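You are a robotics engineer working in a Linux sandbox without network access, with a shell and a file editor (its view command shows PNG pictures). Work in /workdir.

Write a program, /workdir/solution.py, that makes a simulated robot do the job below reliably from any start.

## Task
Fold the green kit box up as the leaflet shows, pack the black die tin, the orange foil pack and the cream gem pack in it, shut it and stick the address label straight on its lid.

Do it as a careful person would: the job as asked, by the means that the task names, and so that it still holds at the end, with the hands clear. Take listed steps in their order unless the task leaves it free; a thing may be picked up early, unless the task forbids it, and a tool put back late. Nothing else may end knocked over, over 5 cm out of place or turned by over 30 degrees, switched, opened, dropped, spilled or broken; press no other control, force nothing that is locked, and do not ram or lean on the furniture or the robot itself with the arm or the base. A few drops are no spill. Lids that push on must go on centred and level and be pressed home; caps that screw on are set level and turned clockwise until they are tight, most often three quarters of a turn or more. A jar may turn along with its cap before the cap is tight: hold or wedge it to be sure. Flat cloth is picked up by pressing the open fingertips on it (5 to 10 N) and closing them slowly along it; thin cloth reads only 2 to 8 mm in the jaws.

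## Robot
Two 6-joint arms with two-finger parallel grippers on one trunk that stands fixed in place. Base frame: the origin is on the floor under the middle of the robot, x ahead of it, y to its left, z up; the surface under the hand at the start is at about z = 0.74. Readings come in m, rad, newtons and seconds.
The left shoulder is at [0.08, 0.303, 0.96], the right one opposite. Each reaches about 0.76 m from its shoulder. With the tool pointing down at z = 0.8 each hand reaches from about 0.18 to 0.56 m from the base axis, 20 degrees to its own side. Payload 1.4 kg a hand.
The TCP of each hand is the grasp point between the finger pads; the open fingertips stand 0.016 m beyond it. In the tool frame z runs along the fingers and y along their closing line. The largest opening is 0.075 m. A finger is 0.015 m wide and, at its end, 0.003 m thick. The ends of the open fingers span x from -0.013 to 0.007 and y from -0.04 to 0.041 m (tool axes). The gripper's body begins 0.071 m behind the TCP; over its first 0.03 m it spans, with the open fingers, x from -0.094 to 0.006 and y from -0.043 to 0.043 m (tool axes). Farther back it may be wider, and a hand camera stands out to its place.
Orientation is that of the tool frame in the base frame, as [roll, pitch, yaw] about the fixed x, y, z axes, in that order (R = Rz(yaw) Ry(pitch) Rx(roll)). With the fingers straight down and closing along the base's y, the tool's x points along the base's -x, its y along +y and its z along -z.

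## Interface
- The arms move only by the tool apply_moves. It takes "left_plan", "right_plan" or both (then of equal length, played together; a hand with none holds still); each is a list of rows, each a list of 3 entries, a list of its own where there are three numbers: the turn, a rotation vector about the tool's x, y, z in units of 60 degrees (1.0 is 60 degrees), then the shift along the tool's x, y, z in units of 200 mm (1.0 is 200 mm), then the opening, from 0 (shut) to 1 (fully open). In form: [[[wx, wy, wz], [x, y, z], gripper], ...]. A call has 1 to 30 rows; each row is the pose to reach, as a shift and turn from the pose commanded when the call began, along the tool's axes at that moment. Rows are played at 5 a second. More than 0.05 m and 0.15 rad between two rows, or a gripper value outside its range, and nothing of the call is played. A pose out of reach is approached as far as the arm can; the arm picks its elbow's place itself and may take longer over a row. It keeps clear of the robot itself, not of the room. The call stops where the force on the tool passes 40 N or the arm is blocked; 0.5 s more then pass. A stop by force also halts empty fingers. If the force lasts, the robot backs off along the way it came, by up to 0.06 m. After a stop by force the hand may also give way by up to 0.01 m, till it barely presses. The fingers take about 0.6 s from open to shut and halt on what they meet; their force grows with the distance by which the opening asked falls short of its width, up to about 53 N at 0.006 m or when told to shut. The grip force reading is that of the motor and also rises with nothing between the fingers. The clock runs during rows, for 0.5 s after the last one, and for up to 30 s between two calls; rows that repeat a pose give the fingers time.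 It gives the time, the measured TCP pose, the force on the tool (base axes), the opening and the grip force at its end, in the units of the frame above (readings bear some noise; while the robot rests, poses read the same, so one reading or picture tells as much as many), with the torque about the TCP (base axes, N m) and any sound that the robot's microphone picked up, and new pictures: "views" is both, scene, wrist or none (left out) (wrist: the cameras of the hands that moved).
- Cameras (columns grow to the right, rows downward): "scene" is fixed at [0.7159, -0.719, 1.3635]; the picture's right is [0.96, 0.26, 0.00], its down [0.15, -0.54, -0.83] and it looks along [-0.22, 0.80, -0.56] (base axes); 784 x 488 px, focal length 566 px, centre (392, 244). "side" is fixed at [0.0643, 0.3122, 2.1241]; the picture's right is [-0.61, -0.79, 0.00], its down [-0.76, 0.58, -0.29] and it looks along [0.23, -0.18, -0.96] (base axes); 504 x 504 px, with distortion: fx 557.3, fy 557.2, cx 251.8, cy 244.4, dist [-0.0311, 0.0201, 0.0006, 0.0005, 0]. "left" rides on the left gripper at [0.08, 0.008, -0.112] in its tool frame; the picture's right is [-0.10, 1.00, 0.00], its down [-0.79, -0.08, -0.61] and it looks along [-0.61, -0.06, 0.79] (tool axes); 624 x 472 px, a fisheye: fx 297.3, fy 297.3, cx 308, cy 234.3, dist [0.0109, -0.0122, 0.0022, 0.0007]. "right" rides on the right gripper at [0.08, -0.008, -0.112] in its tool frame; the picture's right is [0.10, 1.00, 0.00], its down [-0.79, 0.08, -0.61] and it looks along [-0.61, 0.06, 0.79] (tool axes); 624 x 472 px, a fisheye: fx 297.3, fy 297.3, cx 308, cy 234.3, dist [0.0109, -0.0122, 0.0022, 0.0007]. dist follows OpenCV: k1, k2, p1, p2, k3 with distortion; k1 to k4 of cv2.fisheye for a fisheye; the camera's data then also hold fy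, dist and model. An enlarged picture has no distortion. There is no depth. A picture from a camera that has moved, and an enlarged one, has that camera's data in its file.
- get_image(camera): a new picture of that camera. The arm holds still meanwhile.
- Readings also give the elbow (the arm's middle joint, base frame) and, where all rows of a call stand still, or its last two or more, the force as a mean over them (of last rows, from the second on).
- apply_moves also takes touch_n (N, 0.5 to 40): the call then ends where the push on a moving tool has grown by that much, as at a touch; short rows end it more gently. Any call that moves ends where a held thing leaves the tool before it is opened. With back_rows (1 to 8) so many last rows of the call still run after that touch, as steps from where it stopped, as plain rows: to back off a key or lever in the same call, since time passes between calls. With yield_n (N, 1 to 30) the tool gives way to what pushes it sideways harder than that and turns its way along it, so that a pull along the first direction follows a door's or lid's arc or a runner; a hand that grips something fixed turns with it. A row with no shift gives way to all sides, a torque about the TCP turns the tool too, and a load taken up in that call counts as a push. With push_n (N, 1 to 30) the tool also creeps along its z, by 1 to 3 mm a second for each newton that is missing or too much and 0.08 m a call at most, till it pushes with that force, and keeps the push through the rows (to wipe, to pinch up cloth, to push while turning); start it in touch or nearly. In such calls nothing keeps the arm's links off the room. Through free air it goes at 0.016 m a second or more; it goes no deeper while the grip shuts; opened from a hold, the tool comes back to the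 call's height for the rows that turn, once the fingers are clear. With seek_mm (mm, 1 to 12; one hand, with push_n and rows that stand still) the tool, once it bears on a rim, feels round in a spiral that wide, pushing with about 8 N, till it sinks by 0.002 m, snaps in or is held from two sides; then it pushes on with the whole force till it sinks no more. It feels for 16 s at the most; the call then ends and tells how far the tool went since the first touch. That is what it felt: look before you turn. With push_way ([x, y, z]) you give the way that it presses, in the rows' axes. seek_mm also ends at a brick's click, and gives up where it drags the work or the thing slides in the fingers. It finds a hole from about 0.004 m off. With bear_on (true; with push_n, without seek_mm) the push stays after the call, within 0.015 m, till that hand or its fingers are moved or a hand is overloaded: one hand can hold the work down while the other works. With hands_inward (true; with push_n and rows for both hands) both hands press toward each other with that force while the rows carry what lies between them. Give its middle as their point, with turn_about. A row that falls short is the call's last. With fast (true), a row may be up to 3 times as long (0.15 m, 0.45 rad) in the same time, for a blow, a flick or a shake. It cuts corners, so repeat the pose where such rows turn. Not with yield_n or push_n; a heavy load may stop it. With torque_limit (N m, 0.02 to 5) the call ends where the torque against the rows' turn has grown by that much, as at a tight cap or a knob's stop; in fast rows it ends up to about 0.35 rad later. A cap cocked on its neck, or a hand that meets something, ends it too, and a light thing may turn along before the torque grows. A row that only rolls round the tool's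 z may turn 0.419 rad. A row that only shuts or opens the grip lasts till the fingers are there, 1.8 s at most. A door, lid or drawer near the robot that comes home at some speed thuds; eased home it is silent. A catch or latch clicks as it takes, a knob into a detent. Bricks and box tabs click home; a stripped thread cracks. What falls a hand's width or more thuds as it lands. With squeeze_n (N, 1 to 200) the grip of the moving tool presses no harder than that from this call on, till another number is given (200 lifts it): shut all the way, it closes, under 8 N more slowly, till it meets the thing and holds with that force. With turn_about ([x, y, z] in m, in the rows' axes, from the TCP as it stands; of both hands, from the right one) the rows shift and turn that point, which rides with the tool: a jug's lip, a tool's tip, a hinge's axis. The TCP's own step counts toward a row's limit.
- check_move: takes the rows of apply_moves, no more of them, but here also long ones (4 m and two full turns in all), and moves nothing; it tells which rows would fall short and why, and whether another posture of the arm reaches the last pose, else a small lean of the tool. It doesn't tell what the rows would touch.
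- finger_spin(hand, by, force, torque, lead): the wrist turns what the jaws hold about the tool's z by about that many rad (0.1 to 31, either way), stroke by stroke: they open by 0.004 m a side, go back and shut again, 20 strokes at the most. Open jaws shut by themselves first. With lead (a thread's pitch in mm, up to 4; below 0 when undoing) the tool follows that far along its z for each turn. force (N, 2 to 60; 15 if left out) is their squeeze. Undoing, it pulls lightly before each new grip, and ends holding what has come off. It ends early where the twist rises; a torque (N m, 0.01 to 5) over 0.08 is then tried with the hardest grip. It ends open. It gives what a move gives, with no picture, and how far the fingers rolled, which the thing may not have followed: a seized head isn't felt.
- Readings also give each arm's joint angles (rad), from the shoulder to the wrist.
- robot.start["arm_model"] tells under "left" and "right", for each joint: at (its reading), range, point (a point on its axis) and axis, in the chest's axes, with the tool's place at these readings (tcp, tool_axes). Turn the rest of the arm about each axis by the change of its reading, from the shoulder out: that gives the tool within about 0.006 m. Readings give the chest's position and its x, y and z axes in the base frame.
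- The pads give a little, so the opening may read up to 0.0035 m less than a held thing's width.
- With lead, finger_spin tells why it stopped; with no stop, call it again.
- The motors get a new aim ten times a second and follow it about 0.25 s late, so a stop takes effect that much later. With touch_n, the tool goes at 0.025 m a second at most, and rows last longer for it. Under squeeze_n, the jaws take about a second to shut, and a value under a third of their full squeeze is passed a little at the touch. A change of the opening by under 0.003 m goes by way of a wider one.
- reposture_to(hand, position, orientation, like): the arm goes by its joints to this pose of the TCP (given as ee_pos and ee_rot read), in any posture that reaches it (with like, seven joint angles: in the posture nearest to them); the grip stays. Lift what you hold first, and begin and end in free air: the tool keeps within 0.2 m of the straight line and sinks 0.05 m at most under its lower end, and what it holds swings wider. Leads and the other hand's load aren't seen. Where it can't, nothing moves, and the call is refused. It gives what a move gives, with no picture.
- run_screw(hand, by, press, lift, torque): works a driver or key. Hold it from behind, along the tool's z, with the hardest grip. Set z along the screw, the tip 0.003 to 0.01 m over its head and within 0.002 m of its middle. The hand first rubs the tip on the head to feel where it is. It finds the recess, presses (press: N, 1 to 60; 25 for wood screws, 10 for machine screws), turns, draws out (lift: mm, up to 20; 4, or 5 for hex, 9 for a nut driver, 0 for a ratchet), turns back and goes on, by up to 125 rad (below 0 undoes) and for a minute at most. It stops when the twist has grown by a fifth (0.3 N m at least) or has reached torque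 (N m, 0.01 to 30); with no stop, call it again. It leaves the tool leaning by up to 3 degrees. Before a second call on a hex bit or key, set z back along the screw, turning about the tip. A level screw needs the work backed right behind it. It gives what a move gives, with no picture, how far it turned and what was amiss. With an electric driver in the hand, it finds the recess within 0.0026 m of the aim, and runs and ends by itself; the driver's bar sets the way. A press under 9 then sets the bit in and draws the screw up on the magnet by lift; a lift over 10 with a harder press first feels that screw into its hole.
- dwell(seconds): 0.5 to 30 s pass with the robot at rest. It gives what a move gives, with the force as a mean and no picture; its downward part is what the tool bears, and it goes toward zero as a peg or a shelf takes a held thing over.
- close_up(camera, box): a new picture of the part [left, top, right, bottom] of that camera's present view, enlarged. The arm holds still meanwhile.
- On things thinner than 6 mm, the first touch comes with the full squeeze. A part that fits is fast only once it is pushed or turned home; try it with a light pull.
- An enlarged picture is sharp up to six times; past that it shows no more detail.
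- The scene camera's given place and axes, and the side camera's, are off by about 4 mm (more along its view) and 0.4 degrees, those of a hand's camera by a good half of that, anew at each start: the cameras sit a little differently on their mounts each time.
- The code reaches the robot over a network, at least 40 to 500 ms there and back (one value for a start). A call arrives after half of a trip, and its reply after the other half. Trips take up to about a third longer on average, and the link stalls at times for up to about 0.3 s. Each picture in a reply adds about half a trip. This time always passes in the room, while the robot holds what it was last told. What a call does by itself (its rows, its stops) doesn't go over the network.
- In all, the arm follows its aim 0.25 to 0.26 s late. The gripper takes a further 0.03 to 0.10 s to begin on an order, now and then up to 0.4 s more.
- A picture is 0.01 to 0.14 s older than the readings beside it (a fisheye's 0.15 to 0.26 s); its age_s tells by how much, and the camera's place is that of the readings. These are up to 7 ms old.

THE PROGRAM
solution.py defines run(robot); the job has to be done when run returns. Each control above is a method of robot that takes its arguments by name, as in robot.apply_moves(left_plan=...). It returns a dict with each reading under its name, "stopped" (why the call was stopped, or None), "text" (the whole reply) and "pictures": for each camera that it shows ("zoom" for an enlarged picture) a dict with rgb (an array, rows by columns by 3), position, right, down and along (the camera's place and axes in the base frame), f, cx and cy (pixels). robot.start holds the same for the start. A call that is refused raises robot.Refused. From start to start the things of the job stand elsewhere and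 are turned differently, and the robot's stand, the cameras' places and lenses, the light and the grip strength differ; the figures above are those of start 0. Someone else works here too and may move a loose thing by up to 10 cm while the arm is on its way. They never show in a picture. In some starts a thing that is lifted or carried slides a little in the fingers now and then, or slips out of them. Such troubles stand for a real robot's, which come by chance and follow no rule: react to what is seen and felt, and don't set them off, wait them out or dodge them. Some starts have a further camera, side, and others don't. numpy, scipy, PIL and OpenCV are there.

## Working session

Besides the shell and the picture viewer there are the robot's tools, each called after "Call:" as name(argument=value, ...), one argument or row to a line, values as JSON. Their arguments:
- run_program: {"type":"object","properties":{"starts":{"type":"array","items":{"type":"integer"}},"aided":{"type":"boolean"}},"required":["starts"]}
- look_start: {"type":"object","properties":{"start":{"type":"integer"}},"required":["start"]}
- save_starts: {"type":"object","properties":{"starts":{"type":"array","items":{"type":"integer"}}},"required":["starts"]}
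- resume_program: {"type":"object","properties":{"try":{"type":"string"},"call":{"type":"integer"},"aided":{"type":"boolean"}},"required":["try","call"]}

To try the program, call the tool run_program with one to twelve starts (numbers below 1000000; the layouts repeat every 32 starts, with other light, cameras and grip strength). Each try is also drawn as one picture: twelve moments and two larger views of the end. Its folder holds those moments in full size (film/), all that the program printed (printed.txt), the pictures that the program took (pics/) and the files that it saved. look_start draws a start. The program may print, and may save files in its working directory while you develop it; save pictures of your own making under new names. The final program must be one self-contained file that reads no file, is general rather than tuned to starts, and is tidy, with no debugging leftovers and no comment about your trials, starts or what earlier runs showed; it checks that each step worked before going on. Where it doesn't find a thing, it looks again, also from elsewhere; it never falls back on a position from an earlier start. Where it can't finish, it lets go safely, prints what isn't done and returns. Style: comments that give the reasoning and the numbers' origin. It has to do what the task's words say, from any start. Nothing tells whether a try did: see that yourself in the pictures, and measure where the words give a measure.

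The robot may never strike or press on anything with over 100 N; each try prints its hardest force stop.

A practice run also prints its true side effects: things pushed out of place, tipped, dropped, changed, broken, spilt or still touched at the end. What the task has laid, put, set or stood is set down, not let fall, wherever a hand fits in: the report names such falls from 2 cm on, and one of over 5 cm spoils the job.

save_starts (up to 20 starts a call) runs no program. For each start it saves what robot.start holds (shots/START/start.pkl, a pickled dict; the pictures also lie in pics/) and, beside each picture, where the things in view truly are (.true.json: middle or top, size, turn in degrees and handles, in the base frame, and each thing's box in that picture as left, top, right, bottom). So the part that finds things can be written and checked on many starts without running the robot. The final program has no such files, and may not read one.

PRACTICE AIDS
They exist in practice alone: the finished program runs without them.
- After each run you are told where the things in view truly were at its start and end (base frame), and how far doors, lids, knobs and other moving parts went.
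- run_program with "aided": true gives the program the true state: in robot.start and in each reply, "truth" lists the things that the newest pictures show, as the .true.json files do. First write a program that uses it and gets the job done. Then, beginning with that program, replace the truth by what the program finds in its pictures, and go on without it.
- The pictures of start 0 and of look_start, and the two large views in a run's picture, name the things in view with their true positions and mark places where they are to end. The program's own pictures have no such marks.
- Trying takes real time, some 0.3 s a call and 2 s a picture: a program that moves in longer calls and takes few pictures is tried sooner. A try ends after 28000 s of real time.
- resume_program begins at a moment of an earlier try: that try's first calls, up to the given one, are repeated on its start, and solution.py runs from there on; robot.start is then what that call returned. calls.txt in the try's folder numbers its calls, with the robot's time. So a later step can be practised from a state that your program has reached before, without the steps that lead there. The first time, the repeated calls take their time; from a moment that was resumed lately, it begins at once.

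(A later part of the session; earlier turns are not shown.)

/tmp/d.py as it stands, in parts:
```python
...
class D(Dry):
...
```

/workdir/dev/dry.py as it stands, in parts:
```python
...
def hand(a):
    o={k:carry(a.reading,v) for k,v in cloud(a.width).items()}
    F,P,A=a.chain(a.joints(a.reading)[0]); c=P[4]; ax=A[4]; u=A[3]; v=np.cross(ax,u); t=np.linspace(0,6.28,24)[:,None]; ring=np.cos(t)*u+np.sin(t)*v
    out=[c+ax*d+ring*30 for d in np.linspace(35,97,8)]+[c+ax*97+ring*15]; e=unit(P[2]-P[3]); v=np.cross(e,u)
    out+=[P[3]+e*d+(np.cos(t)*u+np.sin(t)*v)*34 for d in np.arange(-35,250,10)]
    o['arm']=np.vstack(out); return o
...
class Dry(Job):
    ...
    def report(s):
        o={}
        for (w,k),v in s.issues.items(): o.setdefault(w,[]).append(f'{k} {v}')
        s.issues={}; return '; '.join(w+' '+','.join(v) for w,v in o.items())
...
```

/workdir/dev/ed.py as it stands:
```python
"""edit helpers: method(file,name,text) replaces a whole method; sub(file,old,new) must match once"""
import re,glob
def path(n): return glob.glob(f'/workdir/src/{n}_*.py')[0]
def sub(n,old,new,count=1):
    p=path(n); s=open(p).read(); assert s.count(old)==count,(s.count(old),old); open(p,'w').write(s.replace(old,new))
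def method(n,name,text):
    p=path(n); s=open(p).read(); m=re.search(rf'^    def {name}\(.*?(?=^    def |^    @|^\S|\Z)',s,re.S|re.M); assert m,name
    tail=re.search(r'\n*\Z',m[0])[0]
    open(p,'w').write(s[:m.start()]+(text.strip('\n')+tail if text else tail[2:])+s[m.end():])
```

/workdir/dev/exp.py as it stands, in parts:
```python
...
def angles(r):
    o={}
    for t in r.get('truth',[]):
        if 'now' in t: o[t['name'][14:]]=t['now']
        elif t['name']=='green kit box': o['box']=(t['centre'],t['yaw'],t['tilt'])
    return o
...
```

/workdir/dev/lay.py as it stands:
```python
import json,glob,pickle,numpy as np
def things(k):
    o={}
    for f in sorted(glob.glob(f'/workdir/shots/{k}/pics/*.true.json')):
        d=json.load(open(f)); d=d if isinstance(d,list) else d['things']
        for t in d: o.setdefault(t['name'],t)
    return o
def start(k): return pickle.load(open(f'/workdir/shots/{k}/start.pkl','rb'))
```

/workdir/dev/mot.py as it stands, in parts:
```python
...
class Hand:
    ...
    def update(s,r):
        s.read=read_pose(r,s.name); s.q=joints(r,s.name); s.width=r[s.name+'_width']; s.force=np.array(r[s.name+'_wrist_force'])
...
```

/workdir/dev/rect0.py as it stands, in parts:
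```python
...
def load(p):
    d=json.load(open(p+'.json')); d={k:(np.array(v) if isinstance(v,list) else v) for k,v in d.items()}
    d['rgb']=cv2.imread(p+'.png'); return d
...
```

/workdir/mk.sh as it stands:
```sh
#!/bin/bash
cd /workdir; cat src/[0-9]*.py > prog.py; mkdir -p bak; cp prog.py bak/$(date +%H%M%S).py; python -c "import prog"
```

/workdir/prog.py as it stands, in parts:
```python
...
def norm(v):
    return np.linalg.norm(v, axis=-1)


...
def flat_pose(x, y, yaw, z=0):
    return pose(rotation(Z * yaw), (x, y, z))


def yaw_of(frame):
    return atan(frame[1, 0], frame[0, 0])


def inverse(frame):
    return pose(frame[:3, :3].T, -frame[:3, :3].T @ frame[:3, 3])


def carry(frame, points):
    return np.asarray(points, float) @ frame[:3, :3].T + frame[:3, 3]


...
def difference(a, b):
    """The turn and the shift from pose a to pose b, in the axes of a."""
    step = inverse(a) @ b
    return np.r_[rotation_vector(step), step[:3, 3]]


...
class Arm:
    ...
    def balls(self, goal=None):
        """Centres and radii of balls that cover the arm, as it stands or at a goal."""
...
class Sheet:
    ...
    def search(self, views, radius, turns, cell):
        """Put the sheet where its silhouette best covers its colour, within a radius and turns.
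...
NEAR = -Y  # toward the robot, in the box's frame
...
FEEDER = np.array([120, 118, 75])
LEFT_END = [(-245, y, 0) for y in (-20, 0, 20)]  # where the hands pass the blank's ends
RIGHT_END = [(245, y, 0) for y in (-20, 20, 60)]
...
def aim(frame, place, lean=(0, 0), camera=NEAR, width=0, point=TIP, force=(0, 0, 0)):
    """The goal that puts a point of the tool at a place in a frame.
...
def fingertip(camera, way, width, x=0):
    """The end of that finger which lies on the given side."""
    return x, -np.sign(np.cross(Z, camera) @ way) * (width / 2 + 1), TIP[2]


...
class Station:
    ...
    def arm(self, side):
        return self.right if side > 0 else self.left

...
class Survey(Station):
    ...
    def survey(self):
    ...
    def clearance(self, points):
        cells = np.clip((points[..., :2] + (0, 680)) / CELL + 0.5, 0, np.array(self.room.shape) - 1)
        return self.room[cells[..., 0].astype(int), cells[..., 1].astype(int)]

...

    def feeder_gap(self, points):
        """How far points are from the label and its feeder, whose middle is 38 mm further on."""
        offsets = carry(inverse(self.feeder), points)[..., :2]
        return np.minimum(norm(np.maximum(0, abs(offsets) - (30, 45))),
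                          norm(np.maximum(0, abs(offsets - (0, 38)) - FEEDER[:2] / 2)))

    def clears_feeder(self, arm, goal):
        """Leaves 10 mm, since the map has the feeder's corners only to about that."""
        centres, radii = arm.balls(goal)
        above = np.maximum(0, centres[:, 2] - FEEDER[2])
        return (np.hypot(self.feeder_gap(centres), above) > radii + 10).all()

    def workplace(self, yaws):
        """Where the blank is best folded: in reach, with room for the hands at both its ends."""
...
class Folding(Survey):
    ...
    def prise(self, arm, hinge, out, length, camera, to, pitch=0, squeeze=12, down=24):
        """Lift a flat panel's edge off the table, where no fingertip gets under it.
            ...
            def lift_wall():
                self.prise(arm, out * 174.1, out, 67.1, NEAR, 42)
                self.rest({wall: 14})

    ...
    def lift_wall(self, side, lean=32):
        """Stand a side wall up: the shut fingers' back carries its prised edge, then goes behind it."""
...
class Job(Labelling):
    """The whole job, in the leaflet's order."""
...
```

```bash
cd /workdir; cat src/8_label.py src/9_run.py; cat /tmp/d2.py; cat /tmp/m.py; cat dev/dry.py | head -80
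```

```text
LID_MIDDLE = flat_pose(0, 7, 90, 70.5)  # the label's place on the shut lid, in the box's frame
LAYING = 30  # the slope of the label's held end while the rest is laid down


class Labelling(Shutting):
    """Peeling the label off its feeder and laying it on the lid, with the right hand."""

    def stick_label(self):
        for _ in range(4):
            held = None
            with suppress(Blocked):
                held = self.label_in_hand(self.peel_label())
            if held is not None:
                self.lay_label(held)
                return
            self.release(self.right, 44)
            self.rest()
        raise Unfinished('the label does not stay in the fingers')

    def spot_label(self, near):
        """Search round a spot at the feeder's height, with the right hand's camera."""
        label, view = self.label, self.rig.view('right')
        label.place = flat_pose(*near[:2], -90, FEEDER[2])
        label.angles.update(middle=0, free=0)
        score = label.search([view], 150, range(-88, 90, 4), 3)
        share, count, _ = label.fit([view], LYING * 6, reaches=(10, 6, 4, 3, 2))
        if score > 0.35 and share > 0.7 and count > 25:
            self.feeder = label.place
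            return True
        return False

    def find_label(self):
        for spot in (self.feeder[:2, 3], (430, -300), (430, -450), (340, -370)):
            self.go({self.right: self.travel(self.right, self.overlook(self.right, spot, 165), 150)})
            if self.spot_label(spot):
                return
        raise Unfinished('the label is nowhere to be seen')

    @staticmethod
    def holding(frame, held, slope, y, z, width=0):
        """The goal at which the label's held third, on the lower pad, has its crease at this place."""
        third = frame @ pose(rotation(-X * slope), (0, y, z)) @ pose(place=(0, 15, width / 2))
        return Goal(third @ inverse(held), width)

    def plan_peel(self):
        """Choose a hold that is in reach at the feeder and at the lid: the label's pose in the tool.

        Where the feeder allows only the camera's other side, the box has to be turned to suit.
        """
        for _ in range(5):
            lid = self.box.place @ LID_MIDDLE
            for camera, slope, swing in ((-X, 50, 0), (-X, 50, 15), (-X, 50, 30), (-X, 50, -15), (-X, 58, 15),
                                         (-X, 58, 30), (X, 50, 0), (X, 50, -15), (X, 58, 0), (X, 58, -15)):
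                held = inverse(aim(np.eye(4), (0, -33, 0), (swing, -90), camera).tool)
                peeling = [self.holding(self.feeder, held, slope, *spot)
                           for spot in ((-50, 15, 44), (-26, -32, 44), (7, 80))]
                laying = [self.holding(lid, held, LAYING, *spot) for spot in ((-5, 55), (-15, 0), (-45, 5))]
                if self.right.reaches(*peeling, *laying, spare=6):
                    return held, slope
            self.turn_box(-15)
        raise Unfinished('the label is out of reach')

    def turn_box(self, turn):
        """Push the front wall's left end: the box then turns about a point right of its middle."""
        def at(angle, clear=0, force=0):
            frame = self.box.place @ twist(np.r_[Z * angle, 0, 0, 0], X * 45)
            return aim(frame, (-80, -66 - clear, 45), (-15, -12), -X, force=Y * force)

        self.park(self.right)
        self.go({self.left: self.travel(self.left, at(0, 14))})
        push = [at(angle, 0, 2) for angle in np.linspace(0, turn, 4)]
        self.go({self.left: [at(0)] + push + [at(turn, 20)]}, step=8)
        self.box.place = self.box.place @ twist(np.r_[Z * turn, 0, 0, 0], X * 45)
        self.rest()

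    def peel_label(self):
        """Straddle the end that overhangs the feeder, bend it up, shut on it and lift it off."""
        def at(y, z, width=0):
            return self.holding(self.feeder, held, slope, y, z, width)

        def bent(angle, width):  # pushed along itself the label would jam, so follow its edge's arc
            return at(30 * (cos(slope) - cos(angle)) - 15, 30 * (sin(angle) - sin(slope)), width)

        def peeled(length, more=0):
            return at(length - 15 - length * cos(slope), length * sin(slope) + more)

        arm = self.right
        for _ in range(4):  # it may be moved while the hand is on its way
            (held, slope), before = self.plan_peel(), self.feeder
            self.go({arm: self.travel(arm, at(-50, 15, 44), 150)}, squeeze_n=200)
            if not self.spot_label(before[:3, 3]):
                self.find_label()
            elif norm(difference(before, self.feeder)) < 12:
                break
        below = bent(0, 44).shifted(-Z * 9)
        self.go({arm: [below.backed(25), below]}, step=10)
        self.go({arm: [bent(slope * part, width) for part, width in (
            (0, 44), (0.25, 36), (0.5, 26), (0.75, 16), (1, 8), (1, 0))]}, step=5, rest=2)
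        self.go({arm: [peeled(30), peeled(60), peeled(60, 35)]}, step=6)
        return held

    def label_in_hand(self, held):
        """Bring the label over the lid and see how it hangs in the jaws; None if it is not there."""
        arm, label = self.right, self.label
        self.go({arm: self.travel(arm, self.holding(self.box.place @ LID_MIDDLE, held, LAYING, -5, 65), 160)})
        for place in ((-125, 5, 150), (-90, -10, 170)):
            self.go({self.left: [self.at(place, (-15, 0))]}, rest=2)
            views = [self.rig.view('left'), self.rig.view('scene')]
            label.place = arm.tool @ held
            label.angles.update(middle=-7, free=-3)
            share, count, _ = label.fit(views, np.array([2, 1, 5, 6, 6, 1.5]), {'middle': 5, 'free': 3},
                                        (20, 12, 8, 5, 3, 2))
            if share > 0.6 and count > 25:
                return inverse(arm.tool) @ label.place
        return None

    def lay_label(self, held):
        """Touch down its free end, lay it, and hold it with the other hand while the jaws slide out."""
        arm, helper, lid = self.right, self.left, self.box.place @ LID_MIDDLE
        end = carry(self.label.folded(self.label.angles)['free'], (0, 45, 0))
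        _, y, z = (0, 45, 0) - rotation(-X * LAYING) @ (end + Y * 15)

        def at(y, z, width=0):
            return self.holding(lid, held, LAYING, y, z, width)

        self.go({arm: [at(y, z + 12)]}, rest=2)
        with suppress(Blocked):  # a stop by force means that it is down
            self.go({arm: [at(y, z - 1), at(-15, 1)]}, step=5)
        self.press_label(0, 8)
        self.go({arm: [arm.goal.but(width=12)]}, rest=2)
        self.go({arm: [at(-45, 5, 12)]}, step=6)
        self.go({arm: [at(-60, 60, 12), self.aside(arm)]})
        for _ in range(2):
            for x, y in ((0, -32), (-16, -28), (16, -28), (16, 30), (-16, 30)):
                self.press_label(x, y)
            self.rest()
            if self.label_lies_flat():
                return
        raise Unfinished('the label does not lie flat and straight on the lid')

    def press_label(self, x, y):
        arm = self.left
        goal = self.at(carry(LID_MIDDLE, (x, y, 0)), (-20, 0))
        self.go({arm: self.travel(arm, goal.shifted(Z * 20), 92)})
        with suppress(Blocked):  # a stop by force has pressed it too
            self.go({arm: [goal.shifted(Z * 3), goal.but(force=-Z * 9)]}, step=6, rest=2)

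    def label_lies_flat(self):
        label, lid = self.label, self.box.place @ LID_MIDDLE
        label.place = lid
        label.angles.update(middle=0, free=0)
        share, _, _ = label.fit(self.views(), np.array([4, 1, 5, 6, 6, 1]), {'middle': 4, 'free': 4})
        off = difference(lid, label.place)
        return share > 0.6 and norm(off[:3]) < 6 and norm(off[3:]) < 15


class Job(Labelling):
    """The whole job, in the leaflet's order."""

    def work(self):
        steps = [('find the blank', self.survey),
                 ('turn it to face the robot', self.place_blank),
                 ('lift the edges of its sides', self.prise_sides),
                 ('raise the front wall', self.raise_front_wall),
                 ('turn in the ears', self.turn_in_ears),
                 ('raise the back wall and lock the right side', self.lock_right),
                 ('lock the left side', self.lock_left),
                 ('pack the goods', self.pack_goods),
                 ('fold the flap and the wings', self.prepare_lid),
                 ('shut the lid', self.shut_lid),
                 ('stick the label on', self.stick_label)]
        for done, (name, step) in enumerate(steps):
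            try:
                step()
                print(f'Done: {name}.')
            # A ValueError comes from a fit or a map for which the pictures gave nothing.
            except (Unfinished, ValueError, self.rig.robot.Refused) as reason:
                print(f'Stopped: {reason}.')
                print('Not done:', '; '.join(what for what, _ in steps[done:]))
                self.give_up()
                return
        print('The box is folded, packed, shut and labelled.')

    def give_up(self):
        try:
            self.back_off()
        except (Unfinished, self.rig.robot.Refused) as reason:
            print(f'The hands could not be drawn clear: {reason}.')


def run(robot):
    Job(robot).work()
import sys; sys.path[:0]=['/workdir','/workdir/dev','/tmp']
from d import *
for box in ((385,30,-90),(370,30,-90),(370,55,-90),(385,55,-90),(385,20,-106),(375,20,-102),(385,40,-102),(385,45,-106)):
    for pitch in (0,12,24):
        j=D(*box); j.feeder=flat_pose(424,-272,-115,75)
        j.prise(j.right,X*174.1,X,67.1,NEAR,42,pitch)
        print(box,pitch,j.report())
    j=D(*box); j.feeder=flat_pose(424,-272,-115,75); j.angles.update({'right inner wall':14})
    j.left.goal=j.left.goal; j.lift_wall(1,12); print('   lift',j.report())
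import sys; sys.path[:0]=['/workdir','/workdir/dev']
from hook import *
ims=[]
for d in sys.argv[1:]:
    job,_,truth=pickle.load(open(f'runs/{d}/survey.pkl','rb'))
    T=job.target
    print(d,T[:2,3],yaw_of(T),'room',job.clearance(carry(T,LEFT_END)),'gap',job.feeder_gap(carry(T,RIGHT_END)),'crowd',job.crowding(T[None,:3,3],yaw_of(T)))
    im=cv2.cvtColor(np.where(job.room>0,255,90).astype(np.uint8),cv2.COLOR_GRAY2BGR); im=cv2.resize(im,None,fx=2,fy=2,interpolation=0)
    rim=carry(T,np.c_[job.box.rim[:,1:3],0*job.box.rim[:,0]])
    for p in rim: cv2.circle(im,(int((p[1]+680)/2),int(p[0]/2)),1,(0,160,0),-1)
    for k,t in truth.items():
        if 'board' in k or 'mat' in k or 'feeder' in k:
            print(k,t.get('centre'),t.get('size'),t.get('yaw'))
            s=np.array(t['size'])*500; P=carry(true_pose(t),[(a*s[0],b*s[1],0) for a,b in((1,1),(1,-1),(-1,-1),(-1,1))])
            cv2.polylines(im,[np.c_[(P[:,1]+680)/2,P[:,0]/2].astype(np.int32)],True,(0,0,255))
    ims.append(im)
cv2.imwrite('/tmp/a.png',np.vstack(ims))
"""dry runs: reach, shelf, arm-arm gap, clearance to box and feeder"""
from hook import *
import lay
from scipy.ndimage import distance_transform_edt
_T=np.array([[-12,61,22,13],[-23,93,-4,10],[-1,64,-48,12],[-61,54,-49,9],[-97,31,-87,15],[-18,37,-100,11],[-43,11,-116,9],[-53,12,-188,58],[20,18,-113,8],[23,2,-167,12],[136,13,-126,0],[90,0,-126,15],[0,0,0,15],[0,30,-20,15]],float)
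_T=np.vstack([_T,_T*[1,-1,1,1]])
def gballs(a):
    T=_T.copy(); f=np.abs(T[:,1])>50; T[f,1]-=np.sign(T[f,1])*(75-a.width)/2
    F,P,A=a.chain(a.joints(a.reading)[0]); w=[P[2]+(P[3]-P[2])*u for u in (.7,.85,1)]+[(P[3]+carry(F,WRIST))/2]
    return np.vstack([carry(F,T[:,:3]),w]),np.r_[_T[:,3],45,70,68,43]
def gap(l,r):
    a,q=gballs(l); b,_=gballs(r); return (np.linalg.norm(a[:,None]-b,axis=-1)-q[:,None]-q).min()
CL={}
def cloud(w):
    w=int(round(w/2)*2)
    if w in CL: return CL[w]
    P={'tip':[],'finger':[],'body':[],'cam':[]}
    for z in np.arange(16,-70,-4.):
        xg=np.interp(-z,[-16,10,27,40,52],[-6.5,-28,-45,-60,-94]); t=np.interp(-z,[-16,12,30,46,50],[2.5,6.5,12,21,30])
        for x in np.linspace(xg,6,int((6-xg)/4)+2):
            for y in (w/2,w/2+t/2,w/2+t): P['tip' if z>-14 else 'finger']+=[(x,y,z),(x,-y,z)]
    def block(k,x,y,z):
        g=np.stack(np.meshgrid(*[np.linspace(a,b,int(abs(b-a)/5)+2) for a,b in (x,y,z)]),-1).reshape(-1,3)
        P[k]+=list(g[((g==g.min(0))|(g==g.max(0))).any(1)])
    block('body',(-94,6),(-45,45),(-88,-71)); block('body',(-94,-70),(-16,16),(-106,-88)); block('body',(-72,-16),(-27,27),(-200,-88)); block('cam',(78,107),(-25,25),(-142,-108)); block('cam',(0,80),(-8,8),(-135,-120))
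    CL[w]={k:np.array(v) for k,v in P.items()}; return CL[w]
def hand(a):
    o={k:carry(a.reading,v) for k,v in cloud(a.width).items()}
    F,P,A=a.chain(a.joints(a.reading)[0]); c=P[4]; ax=A[4]; u=A[3]; v=np.cross(ax,u); t=np.linspace(0,6.28,24)[:,None]; ring=np.cos(t)*u+np.sin(t)*v
    out=[c+ax*d+ring*30 for d in np.linspace(35,97,8)]+[c+ax*97+ring*15]; e=unit(P[2]-P[3]); v=np.cross(e,u)
    out+=[P[3]+e*d+(np.cos(t)*u+np.sin(t)*v)*34 for d in np.arange(-35,250,10)]
    o['arm']=np.vstack(out); return o
_B=kit_box(); GR={n:distance_transform_edt(_B.owner!=i) if 0 else distance_transform_edt(np.pad(_B.owner,40,constant_values=-1)!=i) for i,n in enumerate(_B.names)}
def clearance(a,box,skip=()):
    out={}; F=dict(zip(box.names,box.frames()))
    for k,P in hand(a).items():
        if k!='tip': out[k,'table']=P[:,2].min()
        for n,M in F.items():
            if any(b in n for b in skip) or (k=='tip' and M[2,2]>.99 and M[2,3]<5): continue
            q=carry(inverse(M),P); q=q[np.abs(q[:,2]-1.5)<15]
            if len(q):
                G=GR[n]; c=q[:,:2]-box.corner+40.5; d=G[np.clip(c[:,1],0,G.shape[0]-1).astype(int),np.clip(c[:,0],0,G.shape[1]-1).astype(int)]
                out[k,n]=np.hypot(d,np.maximum(0,np.abs(q[:,2]-1.5)-1.5)).min()
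    return out
class FakeRobot:
    Refused=KeyError; n=0
    def __init__(s): s.start=lay.start(5)
class Dry(Job):
    feeder=flat_pose(450,-900,-90,75); skip=None
    def __init__(s,x,y,yaw=-90):
        super().__init__(FakeRobot()); s.box.place=flat_pose(x,y,yaw); s.target=s.square=s.roomy=flat_pose(x,y,yaw); s.room=np.full((300,400),99.); s.issues={}; s.rig.play=s.play; s.rig.sync=lambda a:0; s.rig.wait=lambda t:0
        for a in s.rig.arms: a.goal=s.aside(a); a.reading=a.command=a.goal.tool; a.width=0
    def note(s,kind,v,worse=min):
        k=(s.where,kind); s.issues[k]=worse(s.issues.get(k,v),v)
    def go(s,paths,**k):
        f=sys._getframe(1)
        while f.f_code.co_name in('pinch','release','park','rest'): f=f.f_back
        s.where=f'{f.f_code.co_name}:{f.f_lineno-f.f_code.co_firstlineno}'; s.shut=k.get('squeeze_n')
        try: super().go(paths,**k)
        except Blocked as e:
            s.note('BLOCKED '+str(e)[4:9],0)
            for a,p in paths.items(): a.goal=p[-1].but(width=p[-1].width or 0); a.reading=a.command=a.goal.tool
        for a in paths: a.width=max(a.width,2.3)
    def play(s,rows,options):
        s.rig.clicks+=2
        for leg,goals,commands in rows:
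            for a,g in goals.items():
                a.goal,a.command,a.width=g,commands[a],g.width; a.reading=a.command_for(g.but(force=(0,0,0)))
                lean=norm(difference(g.tool,a.reading)[:3])
                if lean>2.5: s.note('lean '+a.name[0],round(lean),max)
                H=hand(a); P=np.vstack(list(H.values())[:4]); P=P[(P[:,2]>70)&(P[:,2]<190)&(abs(P[:,1])<260)]
                if len(P) and P[:,0].min()<165: s.note('shelf '+a.name[0],round(P[:,0].min()))
                if s.feeder is not None:
                    q=carry(inverse(s.feeder),np.vstack(list(H.values()))); d=norm(np.maximum(0,np.c_[abs(q[:,:2])-FEEDER[:2]/2,q[:,2]-75])).min()
                    if d<8: s.note('feeder',round(d))
                if s.skip is not None:
                    for (k,n),v in clearance(a,s.box,s.skip).items():
                        if v<4: s.note(f'{a.name[0]} {k}/{short(n)}',round(v))
            g=gap(s.left,s.right)
            if g<12: s.note('gap',round(g))
```

```bash
cd /workdir; cp -r src bak/src_104; cat > /tmp/e.py <<'E'
import sys; sys.path[:0]=['/workdir/dev']
from ed import *
method(4,'feeder_gap','''
    def feeder_gap(self, points):
        """How far points are from the label's feeder, whose middle is 38 mm beyond the label's."""
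        offsets = carry(inverse(self.feeder), points)[..., :2]
        return norm(np.maximum(0, abs(offsets - (0, 38)) - FEEDER[:2] / 2))
''')
method(4,'clears_feeder','''
    def clears_feeder(self, arm, goal, spare=10):
        """Also the label that overhangs it. The map has their corners only to about 10 mm."""
        centres, radii = arm.balls(goal)
        label = norm(np.maximum(0, abs(carry(inverse(self.feeder), centres)[:, :2]) - (30, 45)))
        gap = np.hypot(np.minimum(label, self.feeder_gap(centres)), np.maximum(0, centres[:, 2] - FEEDER[2]))
        return (gap > radii + spare).all()
''')
sub(2,'''        for _ in range(4):
            rows = self.rows(paths, step)''','''        for _ in range(12):
            rows = self.rows(paths, step)''')
E
python /tmp/e.py; ./mk.sh; cat > /tmp/s.py <<'E'
import sys,glob,re; sys.path[:0]=['/workdir','/workdir/dev','/tmp']
from hook import *
seen={}
for f in sorted(glob.glob('runs/*/survey.pkl')):
    m=re.search(r'runs/(\d+)_start(\d+)',f)
    if int(m[1])>=97: seen[int(m[2])%32]=f
for k in sorted(seen):
    try: job,_,truth=pickle.load(open(seen[k],'rb'))
    except Exception as e: print(k,e); continue
    if not hasattr(job,'near_edge'): job.near_edge=0
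    if not hasattr(job,'wall'): job.wall=700
    sq,ro=job.workplace([-90]),job.workplace([-106,-102,-90,-78,-74])
    job.box.place=ro; arm=job.right; out=X; camera=NEAR; length=67.1; hinge=X*174.1; res=[]
    def at(roll,gap,width,pitch,shift=0):
        lean = out * (np.degrees(3 / gap) - roll) + camera * pitch
        return job.at(hinge + out * (length - gap + shift) + Z * 3, lean[:2], camera, width,fingertip(camera, -out, gap, min(pitch, 6)))
    for spare in (10,0,-5):
        p=0
        while p<24 and not job.clears_feeder(arm,at(0,74,75,p,3),spare): p+=4
        res.append(p)
    print(k,seen[k][5:-11],'sq',sq[:2,3],'ro',ro[:2,3],round(yaw_of(ro)),'gap sq',job.feeder_gap(carry(sq,RIGHT_END)).min().round(),'ro',job.feeder_gap(carry(ro,RIGHT_END)).min().round(),'room',job.clearance(carry(sq,LEFT_END)).min().round(),job.clearance(carry(ro,LEFT_END)).min().round(),res,'F',job.feeder[:2,3].round(),round(yaw_of(job.feeder)))
E
python /tmp/s.py
```

```text
0 100_start32 sq [385.  90.] ro [385.  90.] -90 gap sq 104.0 ro 104.0 room 42.0 42.0 [0, 0, 0] F [ 486. -316.] -86
1 104_start129 sq [390. 120.] ro [390. 120.] -90 gap sq 103.0 ro 103.0 room 53.0 53.0 [0, 0, 0] F [ 426. -288.] -90
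2 100_start66 sq [375. -60.] ro [375. -60.] -90 gap sq 72.0 ro 72.0 room 31.0 31.0 [0, 0, 0] F [ 470. -448.] -50
3 100_start67 sq [375. -20.] ro [375. -20.] -90 gap sq 67.0 ro 67.0 room 22.0 22.0 [0, 0, 0] F [ 398. -392.] -90
4 100_start68 sq [385. -60.] ro [385. -60.] -90 gap sq 113.0 ro 113.0 room 26.0 26.0 [0, 0, 0] F [ 378. -496.] -78
5 100_start5 sq [385.  20.] ro [385.  20.] -90 gap sq 108.0 ro 108.0 room 23.0 23.0 [0, 0, 0] F [ 458. -392.] -86
6 101_start6 sq [390. -10.] ro [390. -10.] -90 gap sq 113.0 ro 113.0 room 43.0 43.0 [0, 0, 0] F [ 338. -428.] -114
7 098_start39 sq [380.  95.] ro [380.  95.] -90 gap sq 59.0 ro 59.0 room 28.0 28.0 [0, 0, 0] F [ 390. -272.] -114
8 100_start8 sq [390. -80.] ro [390. -80.] -90 gap sq 91.0 ro 91.0 room 23.0 23.0 [0, 0, 0] F [ 446. -476.] -90
9 104_start9 sq [390.  40.] ro [415.  80.] -102 gap sq 39.0 ro 72.0 room 15.0 50.0 [0, 0, 0] F [ 378. -304.] -90
10 098_start42 sq [385. 100.] ro [385. 100.] -90 gap sq 104.0 ro 104.0 room 59.0 59.0 [0, 0, 0] F [ 458. -312.] -74
11 098_start11 sq [380.  -5.] ro [380.  -5.] -90 gap sq 72.0 ro 72.0 room 22.0 22.0 [0, 0, 0] F [ 378. -384.] -106
12 100_start44 sq [390.  60.] ro [390.  60.] -90 gap sq 103.0 ro 103.0 room 39.0 39.0 [0, 0, 0] F [ 446. -348.] -90
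13 104_start13 sq [375. 100.] ro [375. 100.] -90 gap sq 103.0 ro 103.0 room 23.0 23.0 [0, 0, 0] F [ 350. -332.] -74
14 098_start14 sq [380.  65.] ro [380.  65.] -90 gap sq 71.0 ro 71.0 room 23.0 23.0 [0, 0, 0] F [ 450. -316.] -70
15 098_start15 sq [415.  20.] ro [415.  20.] -90 gap sq 79.0 ro 79.0 room 36.0 36.0 [0, 0, 0] F [ 498. -364.] -110
16 104_start16 sq [395. 120.] ro [395. 120.] -90 gap sq 67.0 ro 67.0 room 71.0 71.0 [0, 0, 0] F [ 330. -248.] -130
17 098_start17 sq [380.  80.] ro [380.  80.] -90 gap sq 69.0 ro 69.0 room 22.0 22.0 [0, 0, 0] F [ 390. -320.] -70
18 104_start50 sq [380.  15.] ro [375.  60.] -74 gap sq 18.0 ro 56.0 room 15.0 42.0 [0, 0, 0] F [ 366. -336.] -62
19 098_start19 sq [390. -10.] ro [390. -10.] -90 gap sq 123.0 ro 123.0 room 38.0 38.0 [0, 0, 0] F [ 402. -440.] -102
25 104_start57 sq [390. -75.] ro [390. -75.] -90 gap sq 106.0 ro 106.0 room 23.0 23.0 [0, 0, 0] F [ 514. -468.] -110
26 104_start58 sq [410.  60.] ro [410.  60.] -90 gap sq 53.0 ro 53.0 room 22.0 22.0 [0, 0, 0] F [ 478. -300.] -74
27 104_start59 sq [385.  20.] ro [365.  20.] -106 gap sq 4.0 ro 49.0 room 23.0 27.0 [16, 12, 8] F [ 410. -280.] -114
31 104_start31 sq [385. -80.] ro [385. -80.] -90 gap sq 74.0 ro 74.0 room 23.0 23.0 [0, 0, 0] F [ 418. -468.] -78
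```

```bash
cd /workdir; cat > /tmp/d3.py <<'E'
import sys; sys.path[:0]=['/workdir','/workdir/dev','/tmp']
from d import *
job,_,truth=pickle.load(open('runs/104_start59/survey.pkl','rb'))
for k,t in truth.items():
    if 'feeder' in k or 'label' in k or 'board' in k: print(k,t.get('centre'),t.get('size'),t.get('yaw'))
for F in (flat_pose(424,-272,-115,75),):
  for box in ((365,20,-106),(375,20,-106),(375,30,-106)):
    for pitch in (12,16,20,24):
        j=D(*box); j.feeder=F
        j.prise(j.right,X*174.1,X,67.1,NEAR,42,pitch)
        print(box,pitch,j.report())
    j=D(*box); j.feeder=F; j.angles.update({'right inner wall':14})
    j.lift_wall(1,12); print('   lift',j.report())
    j=D(*box); j.feeder=F; j.prise(j.right,X*95+Y*90,X,57.4,NEAR,36,pitch=25); print('   ear',j.report())
    j=D(*box); j.feeder=F; j.prise(j.left,-X*174.1,-X,67.1,NEAR,42); print('   left',j.report())
E
python /tmp/d3.py; cat runs/102_start27/printed.txt; ls runs | tail -30
```

```text
address label [0.424, -0.272, 0.815] [0.06, 0.09, 0.0] -115.0
label feeder [0.459, -0.288, 0.777] [0.12, 0.118, 0.075] -115.0
kit goods board [0.404, 0.425, 0.744] [0.15, 0.3, 0.009] 177.0
(365, 20, -106) 12 prise:18 LAB 12; prise:19 LAB 13; prise:21 LAB 12
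(365, 20, -106) 16 prise:17 shelf r 164; prise:18 shelf r 164; prise:19 shelf r 164; prise:21 shelf r 163
(365, 20, -106) 20 prise:17 shelf r 156; prise:18 shelf r 156; prise:19 shelf r 156; prise:21 shelf r 155
(365, 20, -106) 24 prise:17 shelf r 149; prise:18 shelf r 149; prise:19 shelf r 149; prise:21 shelf r 148; prise:25 shelf r 159
   lift lift_wall:14 shelf r 145; lift_wall:15 shelf r 145; lift_wall:24 shelf r 138
   ear 
   left 
(375, 20, -106) 12 prise:18 LAB 9; prise:19 LAB 10; prise:21 LAB 9
(375, 20, -106) 16 
(375, 20, -106) 20 prise:21 shelf r 165
(375, 20, -106) 24 prise:17 shelf r 159; prise:18 shelf r 159; prise:19 shelf r 159; prise:21 shelf r 158
   lift lift_wall:14 shelf r 155,LAB 15; lift_wall:15 shelf r 155,LAB 8; lift_wall:24 shelf r 148
   ear 
   left 
(375, 30, -106) 12 prise:18 LAB 11; prise:19 LAB 11; prise:21 LAB 11
(375, 30, -106) 16 
(375, 30, -106) 20 prise:21 shelf r 165
(375, 30, -106) 24 prise:17 shelf r 159; prise:18 shelf r 159; prise:19 shelf r 159; prise:21 shelf r 158
   lift lift_wall:14 shelf r 155,LAB 15; lift_wall:15 shelf r 155,LAB 11; lift_wall:24 shelf r 148
   ear 
   left 
Done: find the blank.
Done: turn it to face the robot.
Done: lift the edges of its sides.
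Done: raise the front wall.
Trouble with the right back ear: stopped in row 9 (right hand): the force on the tool passed its limit at 40 N (the readings are from after the stop); the commanded pose is now the measured one.
Trouble with the right back ear: stopped in row 4 (right hand): the force on the tool passed its limit at 43 N (the readings are from after the stop); the commanded pose is now the measured one.
Trouble with the right back ear: stopped in row 9 (right hand): the force on the tool passed its limit at 40 N (the readings are from after the stop); the commanded pose is now the measured one.
Trouble with the right back ear: stopped in row 4 (right hand): the force on the tool passed its limit at 44 N (the readings are from after the stop); the commanded pose is now the measured one.
Trouble with the right back ear: stopped in row 4 (right hand): the force on the tool passed its limit at 45 N (the readings are from after the stop); the commanded pose is now the measured one.
Stopped: the right back ear stays at 11 degrees and needs over 84.
Not done: turn in the ears; raise the back wall and lock the right side; lock the left side; pack the goods; fold the flap and the wings; shut the lid; stick the label on
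101_start48
101_start6
101_start65
101_start73
101_start80
101_start97
102_start20
102_start21
102_start22
102_start23
102_start24
102_start25
102_start26
102_start27
102_start28
102_start29
102_start30
102_start31
104_start129
104_start13
104_start16
104_start25
104_start26
104_start27
104_start31
104_start50
104_start57
104_start58
104_start59
104_start9
```

```bash
cd /workdir; cat dev/full.py; sed -n 1,60p dev/hook.py; cat dev/devjob.py | head -60; grep -h "meet" runs/*/calls.txt runs/*/log.txt runs/*/printed.txt 2>/dev/null | cut -c1-250 | sort | uniq -c | sort -rn | head
```

```text
import sys; sys.path[:0]=['/workdir','/workdir/dev']
from devjob import *
def run(robot): drive(robot,Dev,STEPS)
"""dev harness: logs, records views with truth, checkpoints"""
import sys,pickle,time,copy,traceback,os
sys.path[:0]=['/workdir','/workdir/dev']
import numpy as np, prog
from prog import *
np.set_printoptions(precision=1,suppress=True,linewidth=200)
class Count:
    def __init__(s,robot,n=0): s.robot=robot; s.n=n; s.start=robot.start; s.Refused=robot.Refused; s.truth={}; s.clock=0; s.pics=0
    def __getattr__(s,k):
        if k.startswith('__'): raise AttributeError(k)
        f=getattr(s.robot,k)
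        def g(**a):
            s.n+=1
            try: r=f(**a)
            except s.Refused as e: print('  REFUSED',k,str(e)[:200]); raise
            s.clock=r.get('clock',s.clock)
            if k in('get_image','close_up'):
                s.pics+=1
                for t in r.get('truth',[]): s.truth[t['name']]=dict(t,n=s.n)
            extra=[l[:170] for l in r['text'].split('\n') if l and not l.startswith(('left_','right_','chest','clock','truth')) and 'joints allow' not in l and 'stops so far' not in l]
            if extra and k!='get_image': print('  !',s.n,extra)
            return r
        return g
GAINS={}
def record(job,tag,**k):
    def strip(v):
        if isinstance(v,list): return [strip(x) for x in v]
        if isinstance(v,View):
            w=copy.copy(v); w.__dict__={a:b for a,b in v.__dict__.items() if a not in('image','images','arm','lens')}; w.lens={a:b for a,b in v.lens.items() if a!='rgb'}
            w.png=cv2.imencode('.png',v.lens['rgb'])[1]; w.armname=v.arm.name if v.arm else None; return w
        return copy.deepcopy(v)
    rig=job.rig
    with open('rec.pkl','ab') as f: pickle.dump(dict(tag=tag,n=rig.robot.n,truth=copy.deepcopy(rig.robot.truth),place=job.box.place.copy(),angles=dict(job.angles),arms=copy.deepcopy(rig.arms),scene_error=rig.scene_error,**{a:strip(b) for a,b in k.items()}),f)
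def records(d):
    with open(d+'/rec.pkl','rb') as f:
        while True:
            try: r=pickle.load(f)
            except EOFError: return
            def fix(v):
                if isinstance(v,list): [fix(x) for x in v]
                if isinstance(v,View):
                    v.lens['rgb']=cv2.imdecode(v.png,1); v.arm={a.name:a for a in r['arms']}.get(v.armname); v.gains=getattr(v,'gains',None) if hasattr(v,'gains') else GAINS.setdefault((d,v.armname),v.cast()); v.prepare()
            for v in r.values(): fix(v)
            yield r
def true_box(truth,fresh=0):
    A={k[14:].replace('lid wing','wing').replace('tuck flap','flap'):t['now'] for k,t in truth.items() if 'now' in t and t['n']>=fresh}
    t=truth.get('green kit box'); B=flat_pose(t['centre'][0]*1000,t['centre'][1]*1000,t['yaw']) if t and t['n']>=fresh else None
    for w,sg in(('front',-1),('back',1)):
        for k in('left','right'):
            e=truth.get(f'green kit box {k} {w} ear')
            if e and e['n']>=fresh and w+' wall' not in A and B is not None and 'axis' in e:
                a=B[:3,:3].T@e['axis']; A[w+' wall']=(atan(a[2],sg*a[1])+20)%180-20
    return B,A
def true_pose(t): return flat_pose(t['centre'][0]*1000,t['centre'][1]*1000,t['yaw'],t['foot_top_z'][0]*1000-740)
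def short(n): return n.replace('right ','R').replace('left ','L').replace(' wall','').replace(' ','')
def save(job,name):
    r=job.rig.robot; job=copy.copy(job); job.__class__=Job; job.rig.robot=None
    with open(name+'.pkl','wb') as f: pickle.dump((job,r.n,r.truth),f)
    job.rig.robot=r; print('==',name,'call',r.n,'t',round(r.clock))
def drive(robot,cls,steps,ck=None):
from hook import *
def f(v): return '('+','.join('%.0f'%x if abs(x)>=10 else '%.1f'%x for x in v)+')'
class Dev(Job):
    verbose=True
    def calibrate(s,views,scenes):
        record(s,'survey',views=views,scenes=scenes); t=time.time(); ok=super().calibrate(views,scenes); B,_=true_box(s.rig.robot.truth)
        print('cal',ok,round(time.time()-t,1),'s',f(difference(B,s.box.place)[2:5]) if B is not None else ''); return ok
    def adjust(s,sights,blank):
        m=super().adjust(sights,blank); print(' adjust',len(sights),round(m,2)); return m
    def workplace(s,yaws):
        t=super().workplace(yaws); print('target',f([*t[:2,3],yaw_of(t)]),'edge',s.near_edge,'wall',s.wall,'label',f(s.label.place[:2,3]),round(yaw_of(s.label.place))); return t
    def drag(s,turn,shift):
        print('drag',round(turn),f(shift[:2])); s.verbose=False
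        try: super().drag(turn,shift)
        finally: s.verbose=True
    def track(s,views,moved):
        record(s,'track',views=views,moved=moved); old=dict(s.angles); B0=s.box.place; r=super().track(views,moved)
        B,A=true_box(s.rig.robot.truth,s.rig.robot.n-len(views)+1)
        print(' look',s.rig.robot.n,'%.2f %d'%r[:2],f([*s.box.place[:2,3],yaw_of(s.box.place)]),'err',f(difference(B,s.box.place)[2:5]) if B is not None else '',
              ' '.join('%s %.0f/%s'%(short(k),v,'%.0f'%A[k] if k in A else '?') for k,v in s.angles.items() if k in moved or abs(v-old[k])>2.5 or abs(v-A.get(k,v))>3))
        return r
    def go(s,paths,**k):
        fr=k.pop('_frame',None) or sys._getframe(1)
        try: super().go(paths,**k)
        except Unfinished as e: print('  STOP',fr.f_code.co_name,fr.f_lineno,repr(e)[:150]); raise
        finally:
            if s.verbose and fr.f_code.co_name not in('park','survey'):
                B=s.box.place; o=''
                for a,p in paths.items():
                    g=p[-1]; q=carry(inverse(B)@g.tool,g.point)
                    o+=' %s %s e%s r%.0f F%s w%.1f'%(a.name[0].upper(),f(q),f(carry(inverse(B)@a.tool,g.point)-q),norm(difference(g.tool,a.tool)[:3]),f(np.round(B[:3,:3].T@a.force)),a.width)
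                print('  .',s.rig.robot.n,fr.f_code.co_name+o.replace('.0,',',').replace('.0)',')'))
    def peek(s,names='',cam='side'):
        n=s.rig.robot.n; s.rig.robot.get_image(camera=cam); B,A=true_box(s.rig.robot.truth,n+1)
        print('   peek',' '.join('%s %.0f'%(short(k),v) for k,v in A.items() if any(x in short(k) for x in names.split())),f([*B[:2,3],yaw_of(B)]) if B is not None else '')
        return A
    def zoom(s,p,half=110,cam='scene'):
        v=s.rig.view(cam); P=carry(s.box.place,p); x,y=v.pixels(P); r=half*v.lens['f']/norm(P-v.eye)
        s.rig.robot.close_up(camera=cam,box=[int(x-r),int(y-r*.75),int(x+r),int(y+r*.75)])
    def tr(s,good):
        k=[k for k in s.rig.robot.truth if k.endswith(good.name)]; t=s.rig.robot.truth[k[0]] if k else None
        if not t or t['n']<s.rig.robot.n-2: return 'unseen'
        c=carry(good.model.place,(0,0,good.size[2]/2)); return 'err '+f(c-(np.array(t['centre'])*1000-Z*740))+' %.1f'%((yaw_of(good.model.place)-t['yaw']+(90 if 'gem' in good.name else 0)+90)%180-90)
    def spot_good(s,good,views,near,radius):
        record(s,'good',views=[views],good=good.name,gplace=flat_pose(*near,0),radius=radius); r=super().spot_good(good,views,near,radius); P=good.model.place; Q=inverse(s.box.place)@P
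        print(' spot',s.rig.robot.n,good.name,r,f([*P[:3,3],yaw_of(P)]),'inbox'+f([*Q[:3,3],(yaw_of(Q)+90)%180-90]) if norm(Q[:2,3])<130 else '',s.tr(good)); return r
    def in_hand(s,good,held):
        h=super().in_hand(good,held); print(' in_hand',s.rig.robot.n,f(difference(s.left.tool@held,good.model.place)),f(difference(held,h)),'pitch %.0f'%atan(h[2,0],-h[0,0]),s.tr(good)); return h
    def ltr(s):
        s.rig.robot.get_image(camera='scene'); t=s.rig.robot.truth.get('address label'); B,_=true_box(s.rig.robot.truth,s.rig.robot.n)
        if t['n']<s.rig.robot.n or B is None: return 'unseen'
        return 'truth inbox '+f(carry(inverse(B),np.array(t['centre'])*1000-Z*740))+' yaw %.1f tilt %s z %s'%(wrap(t['yaw']-yaw_of(B)),t['tilt'],f(np.array(t['foot_top_z'])*1000-740))
    def fitlog(s):
        L=s.label
        def fit(views,*a,**k):
            record(s,'label',views=views,lplace=L.place); r=Sheet.fit(L,views,*a,**k); Q=inverse(s.box.place)@L.place
            print(' label',s.rig.robot.n,'%.2f %d'%r[:2],'inbox',f([*Q[:3,3],yaw_of(Q)]),f(list(L.angles.values())),s.ltr()); return r
        L.fit=fit
    def stick_label(s):
        s.fitlog()
     10     ["left hand out of reach, approached as far as the arm can: row 1 (row 1: the arm would meet the robot's body; short by 0.006 m and 0.0 rad)"]
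     10     ["left hand out of reach, approached as far as the arm can: row 1 (row 1: the arm would meet the robot's body; short by 0.004 m and 0.0 rad)"]
      7     ["left hand out of reach, approached as far as the arm can: row 1 (row 1: the arm would meet the robot's body; short by 0.005 m and 0.0 rad)"]
      5     ["right hand out of reach, approached as far as the arm can: row 1 (row 1: the arm would meet the robot's body; short by 0.004 m and 0.0 rad)"]
      3     ["right hand out of reach, approached as far as the arm can: row 1 (row 1: the arm would meet the robot's body; short by 0.006 m and 0.0 rad)"]
      3     ["left hand out of reach, approached as far as the arm can: row 1 (row 1: the arm would meet the robot's body; short by 0.037 m and 0.017 rad)"]
      2     ["right hand out of reach, approached as far as the arm can: row 1 (row 1: the arm would meet the robot's body; short by 0.023 m and 0.0 rad)"]
      2     ["right hand out of reach, approached as far as the arm can: row 1 (row 1: the arm would meet the robot's body; short by 0.003 m and 0.0 rad)"]
      2     ["left hand out of reach, approached as far as the arm can: row 1 (row 1: the arm would meet the robot's body; short by 0.025 m and 0.0 rad)"]
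      1 right hand out of reach, approached as far as the arm can: row 6 (row 6: the arm would meet the robot's body; short by 0.012 m and 0.0 rad)
```

```bash
cd /workdir; cat > solution.py <<'E'
import sys; sys.path[:0]=['/workdir','/workdir/dev']
from dry import *
def run(robot):
    j=Job(robot); a=j.right
    for y in (-200,-150):
      for lean,pitch in ((12,10),(30,24),(0,36),(0,45)):
        out=[]
        for x in range(250,370,12):
            g=aim(flat_pose(x,y,-106),(0,0,20 if pitch<20 else 70),(lean,-pitch))
            st=difference(a.command,g.tool)
            r=robot.check_move(right_plan=[[(st[:3]/60).tolist(),(st[3:]/200).tolist(),0]])
            rd=a.reading; a.reading=g.tool; a.width=0
            H=hand(a); P=np.vstack(list(H.values())[:4]); P=P[(P[:,2]>70)&(P[:,2]<190)&(abs(P[:,1])<260)]
            c=carry(g.tool,(105,0,-130)); a.reading=rd
            bad='body' in r['text']
            out.append('%d:%s shelf %d cam(%d,%d,%d)'%(x,'BODY' if bad else 'ok',P[:,0].min() if len(P) else -1,*c))
            if not bad: break
        print(y,lean,pitch,out[-2:])
E

```

```text
(no output)
```

Call:
run_program(
  starts=[0],
  aided=true,
)

```text
start 0: the program ran to its end; ended at 4 s after 33 calls; force stops 0; side effects: none; picture: runs/105_start0/film.png
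truly, at the start (base frame, m): green kit box middle [0.503, 0.025, 0.741], turned 60.0 degrees; black die tin middle [0.539, 0.431, 0.757], turned -96.0 degrees; green kit box inside top [0.5, 0.027, 0.743], turned 60.0 degrees; orange foil pack middle [0.446, 0.447, 0.758], turned -100.0 degrees; cream gem pack middle [0.357, 0.462, 0.757], turned -103.0 degrees; address label middle [0.499, -0.299, 0.815], turned -83.0 degrees; green kit box right lid wing middle [0.393, 0.217, 0.741], turned to 0.0 degrees (shut 90.0, open 0.0); kit goods board middle [0.446, 0.447, 0.744], turned -100.0 degrees; green kit box tuck flap middle [0.259, 0.164, 0.741], turned to -0.0 degrees (shut 90.0, open 0.0); green kit box right back ear middle [0.482, 0.178, 0.741], turned to 0.0 degrees (shut 90.0, open 0.0); green kit box lid middle [0.338, 0.119, 0.741], turned to 0.0 degrees (shut 90.0, open 0.0); label feeder middle [0.537, -0.294, 0.777], turned -83.0 degrees; green kit box left inner wall middle [0.4, -0.156, 0.741], turned to 0.0 degrees (shut 90.0, open 0.0); green kit box back wall middle [0.419, 0.072, 0.741], turned to -0.0 degrees (shut 90.0, open 0.0); green kit box left wall top middle [0.418, -0.124, 0.741], turned to 0.0 degrees (shut 90.0, open 0.0); green kit box right inner wall middle [0.606, 0.205, 0.741], turned to 0.0 degrees (shut 90.0, open 0.0)
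truly, at the end (base frame, m): green kit box middle [0.503, 0.025, 0.741], turned 60.0 degrees; black die tin middle [0.539, 0.431, 0.757], turned -96.0 degrees; green kit box inside top [0.5, 0.027, 0.743], turned 60.0 degrees; orange foil pack middle [0.446, 0.447, 0.758], turned -100.0 degrees; cream gem pack middle [0.357, 0.462, 0.757], turned -103.0 degrees; address label middle [0.499, -0.299, 0.815], turned -83.0 degrees; green kit box right lid wing middle [0.393, 0.217, 0.741], turned to 0.0 degrees (shut 90.0, open 0.0); kit goods board middle [0.446, 0.447, 0.744], turned -100.0 degrees; green kit box tuck flap middle [0.259, 0.164, 0.741], turned to -0.0 degrees (shut 90.0, open 0.0); green kit box right back ear middle [0.482, 0.178, 0.741], turned to 0.0 degrees (shut 90.0, open 0.0); green kit box lid middle [0.338, 0.119, 0.741], turned to 0.0 degrees (shut 90.0, open 0.0); label feeder middle [0.537, -0.294, 0.777], turned -83.0 degrees; green kit box left inner wall middle [0.4, -0.156, 0.741], turned to 0.0 degrees (shut 90.0, open 0.0); green kit box back wall middle [0.419, 0.072, 0.741], turned to -0.0 degrees (shut 90.0, open 0.0); green kit box left wall top middle [0.418, -0.124, 0.741], turned to 0.0 degrees (shut 90.0, open 0.0); green kit box right inner wall middle [0.606, 0.205, 0.741], turned to 0.0 degrees (shut 90.0, open 0.0)
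truly, parts that move: green kit box right lid wing turns from 90 (shut) to 0 (open) degrees: 0 at the start, 0 to 0 on the way, 0 at the end; green kit box tuck flap turns from 90 (shut) to 0 (open) degrees: -0 at the start, -0 to -0 on the way, -0 at the end; green kit box right back ear turns from 90 (shut) to 0 (open) degrees: 0 at the start, 0 to 0 on the way, 0 at the end; green kit box lid turns from 90 (shut) to 0 (open) degrees: 0 at the start, 0 to 0 on the way, 0 at the end; green kit box left inner wall turns from 90 (shut) to 0 (open) degrees: 0 at the start, 0 to 0 on the way, 0 at the end; green kit box back wall turns from 90 (shut) to 0 (open) degrees: -0 at the start, -0 to -0 on the way, -0 at the end; green kit box left wall top turns from 90 (shut) to 0 (open) degrees: 0 at the start, 0 to 0 on the way, 0 at the end; green kit box right inner wall turns from 90 (shut) to 0 (open) degrees: 0 at the start, 0 to 0 on the way, 0 at the end
-200 12 10 ['250:ok shelf 107 cam(119,-189,142)']
-200 30 24 ['250:BODY shelf 74 cam(88,-200,148)', '262:ok shelf 86 cam(100,-200,148)']
-200 0 36 ['298:BODY shelf 118 cam(133,-152,126)', '310:ok shelf 130 cam(145,-152,126)']
-200 0 45 ['322:BODY shelf 134 cam(151,-151,98)', '334:ok shelf 146 cam(163,-151,98)']
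-150 12 10 ['250:ok shelf 107 cam(119,-139,142)']
-150 30 24 ['250:ok shelf 74 cam(88,-150,148)']
-150 0 36 ['298:BODY shelf 118 cam(133,-102,126)', '310:ok shelf 130 cam(145,-102,126)']
-150 0 45 ['322:BODY shelf 134 cam(151,-101,98)', '334:ok shelf 146 cam(163,-101,98)']
```

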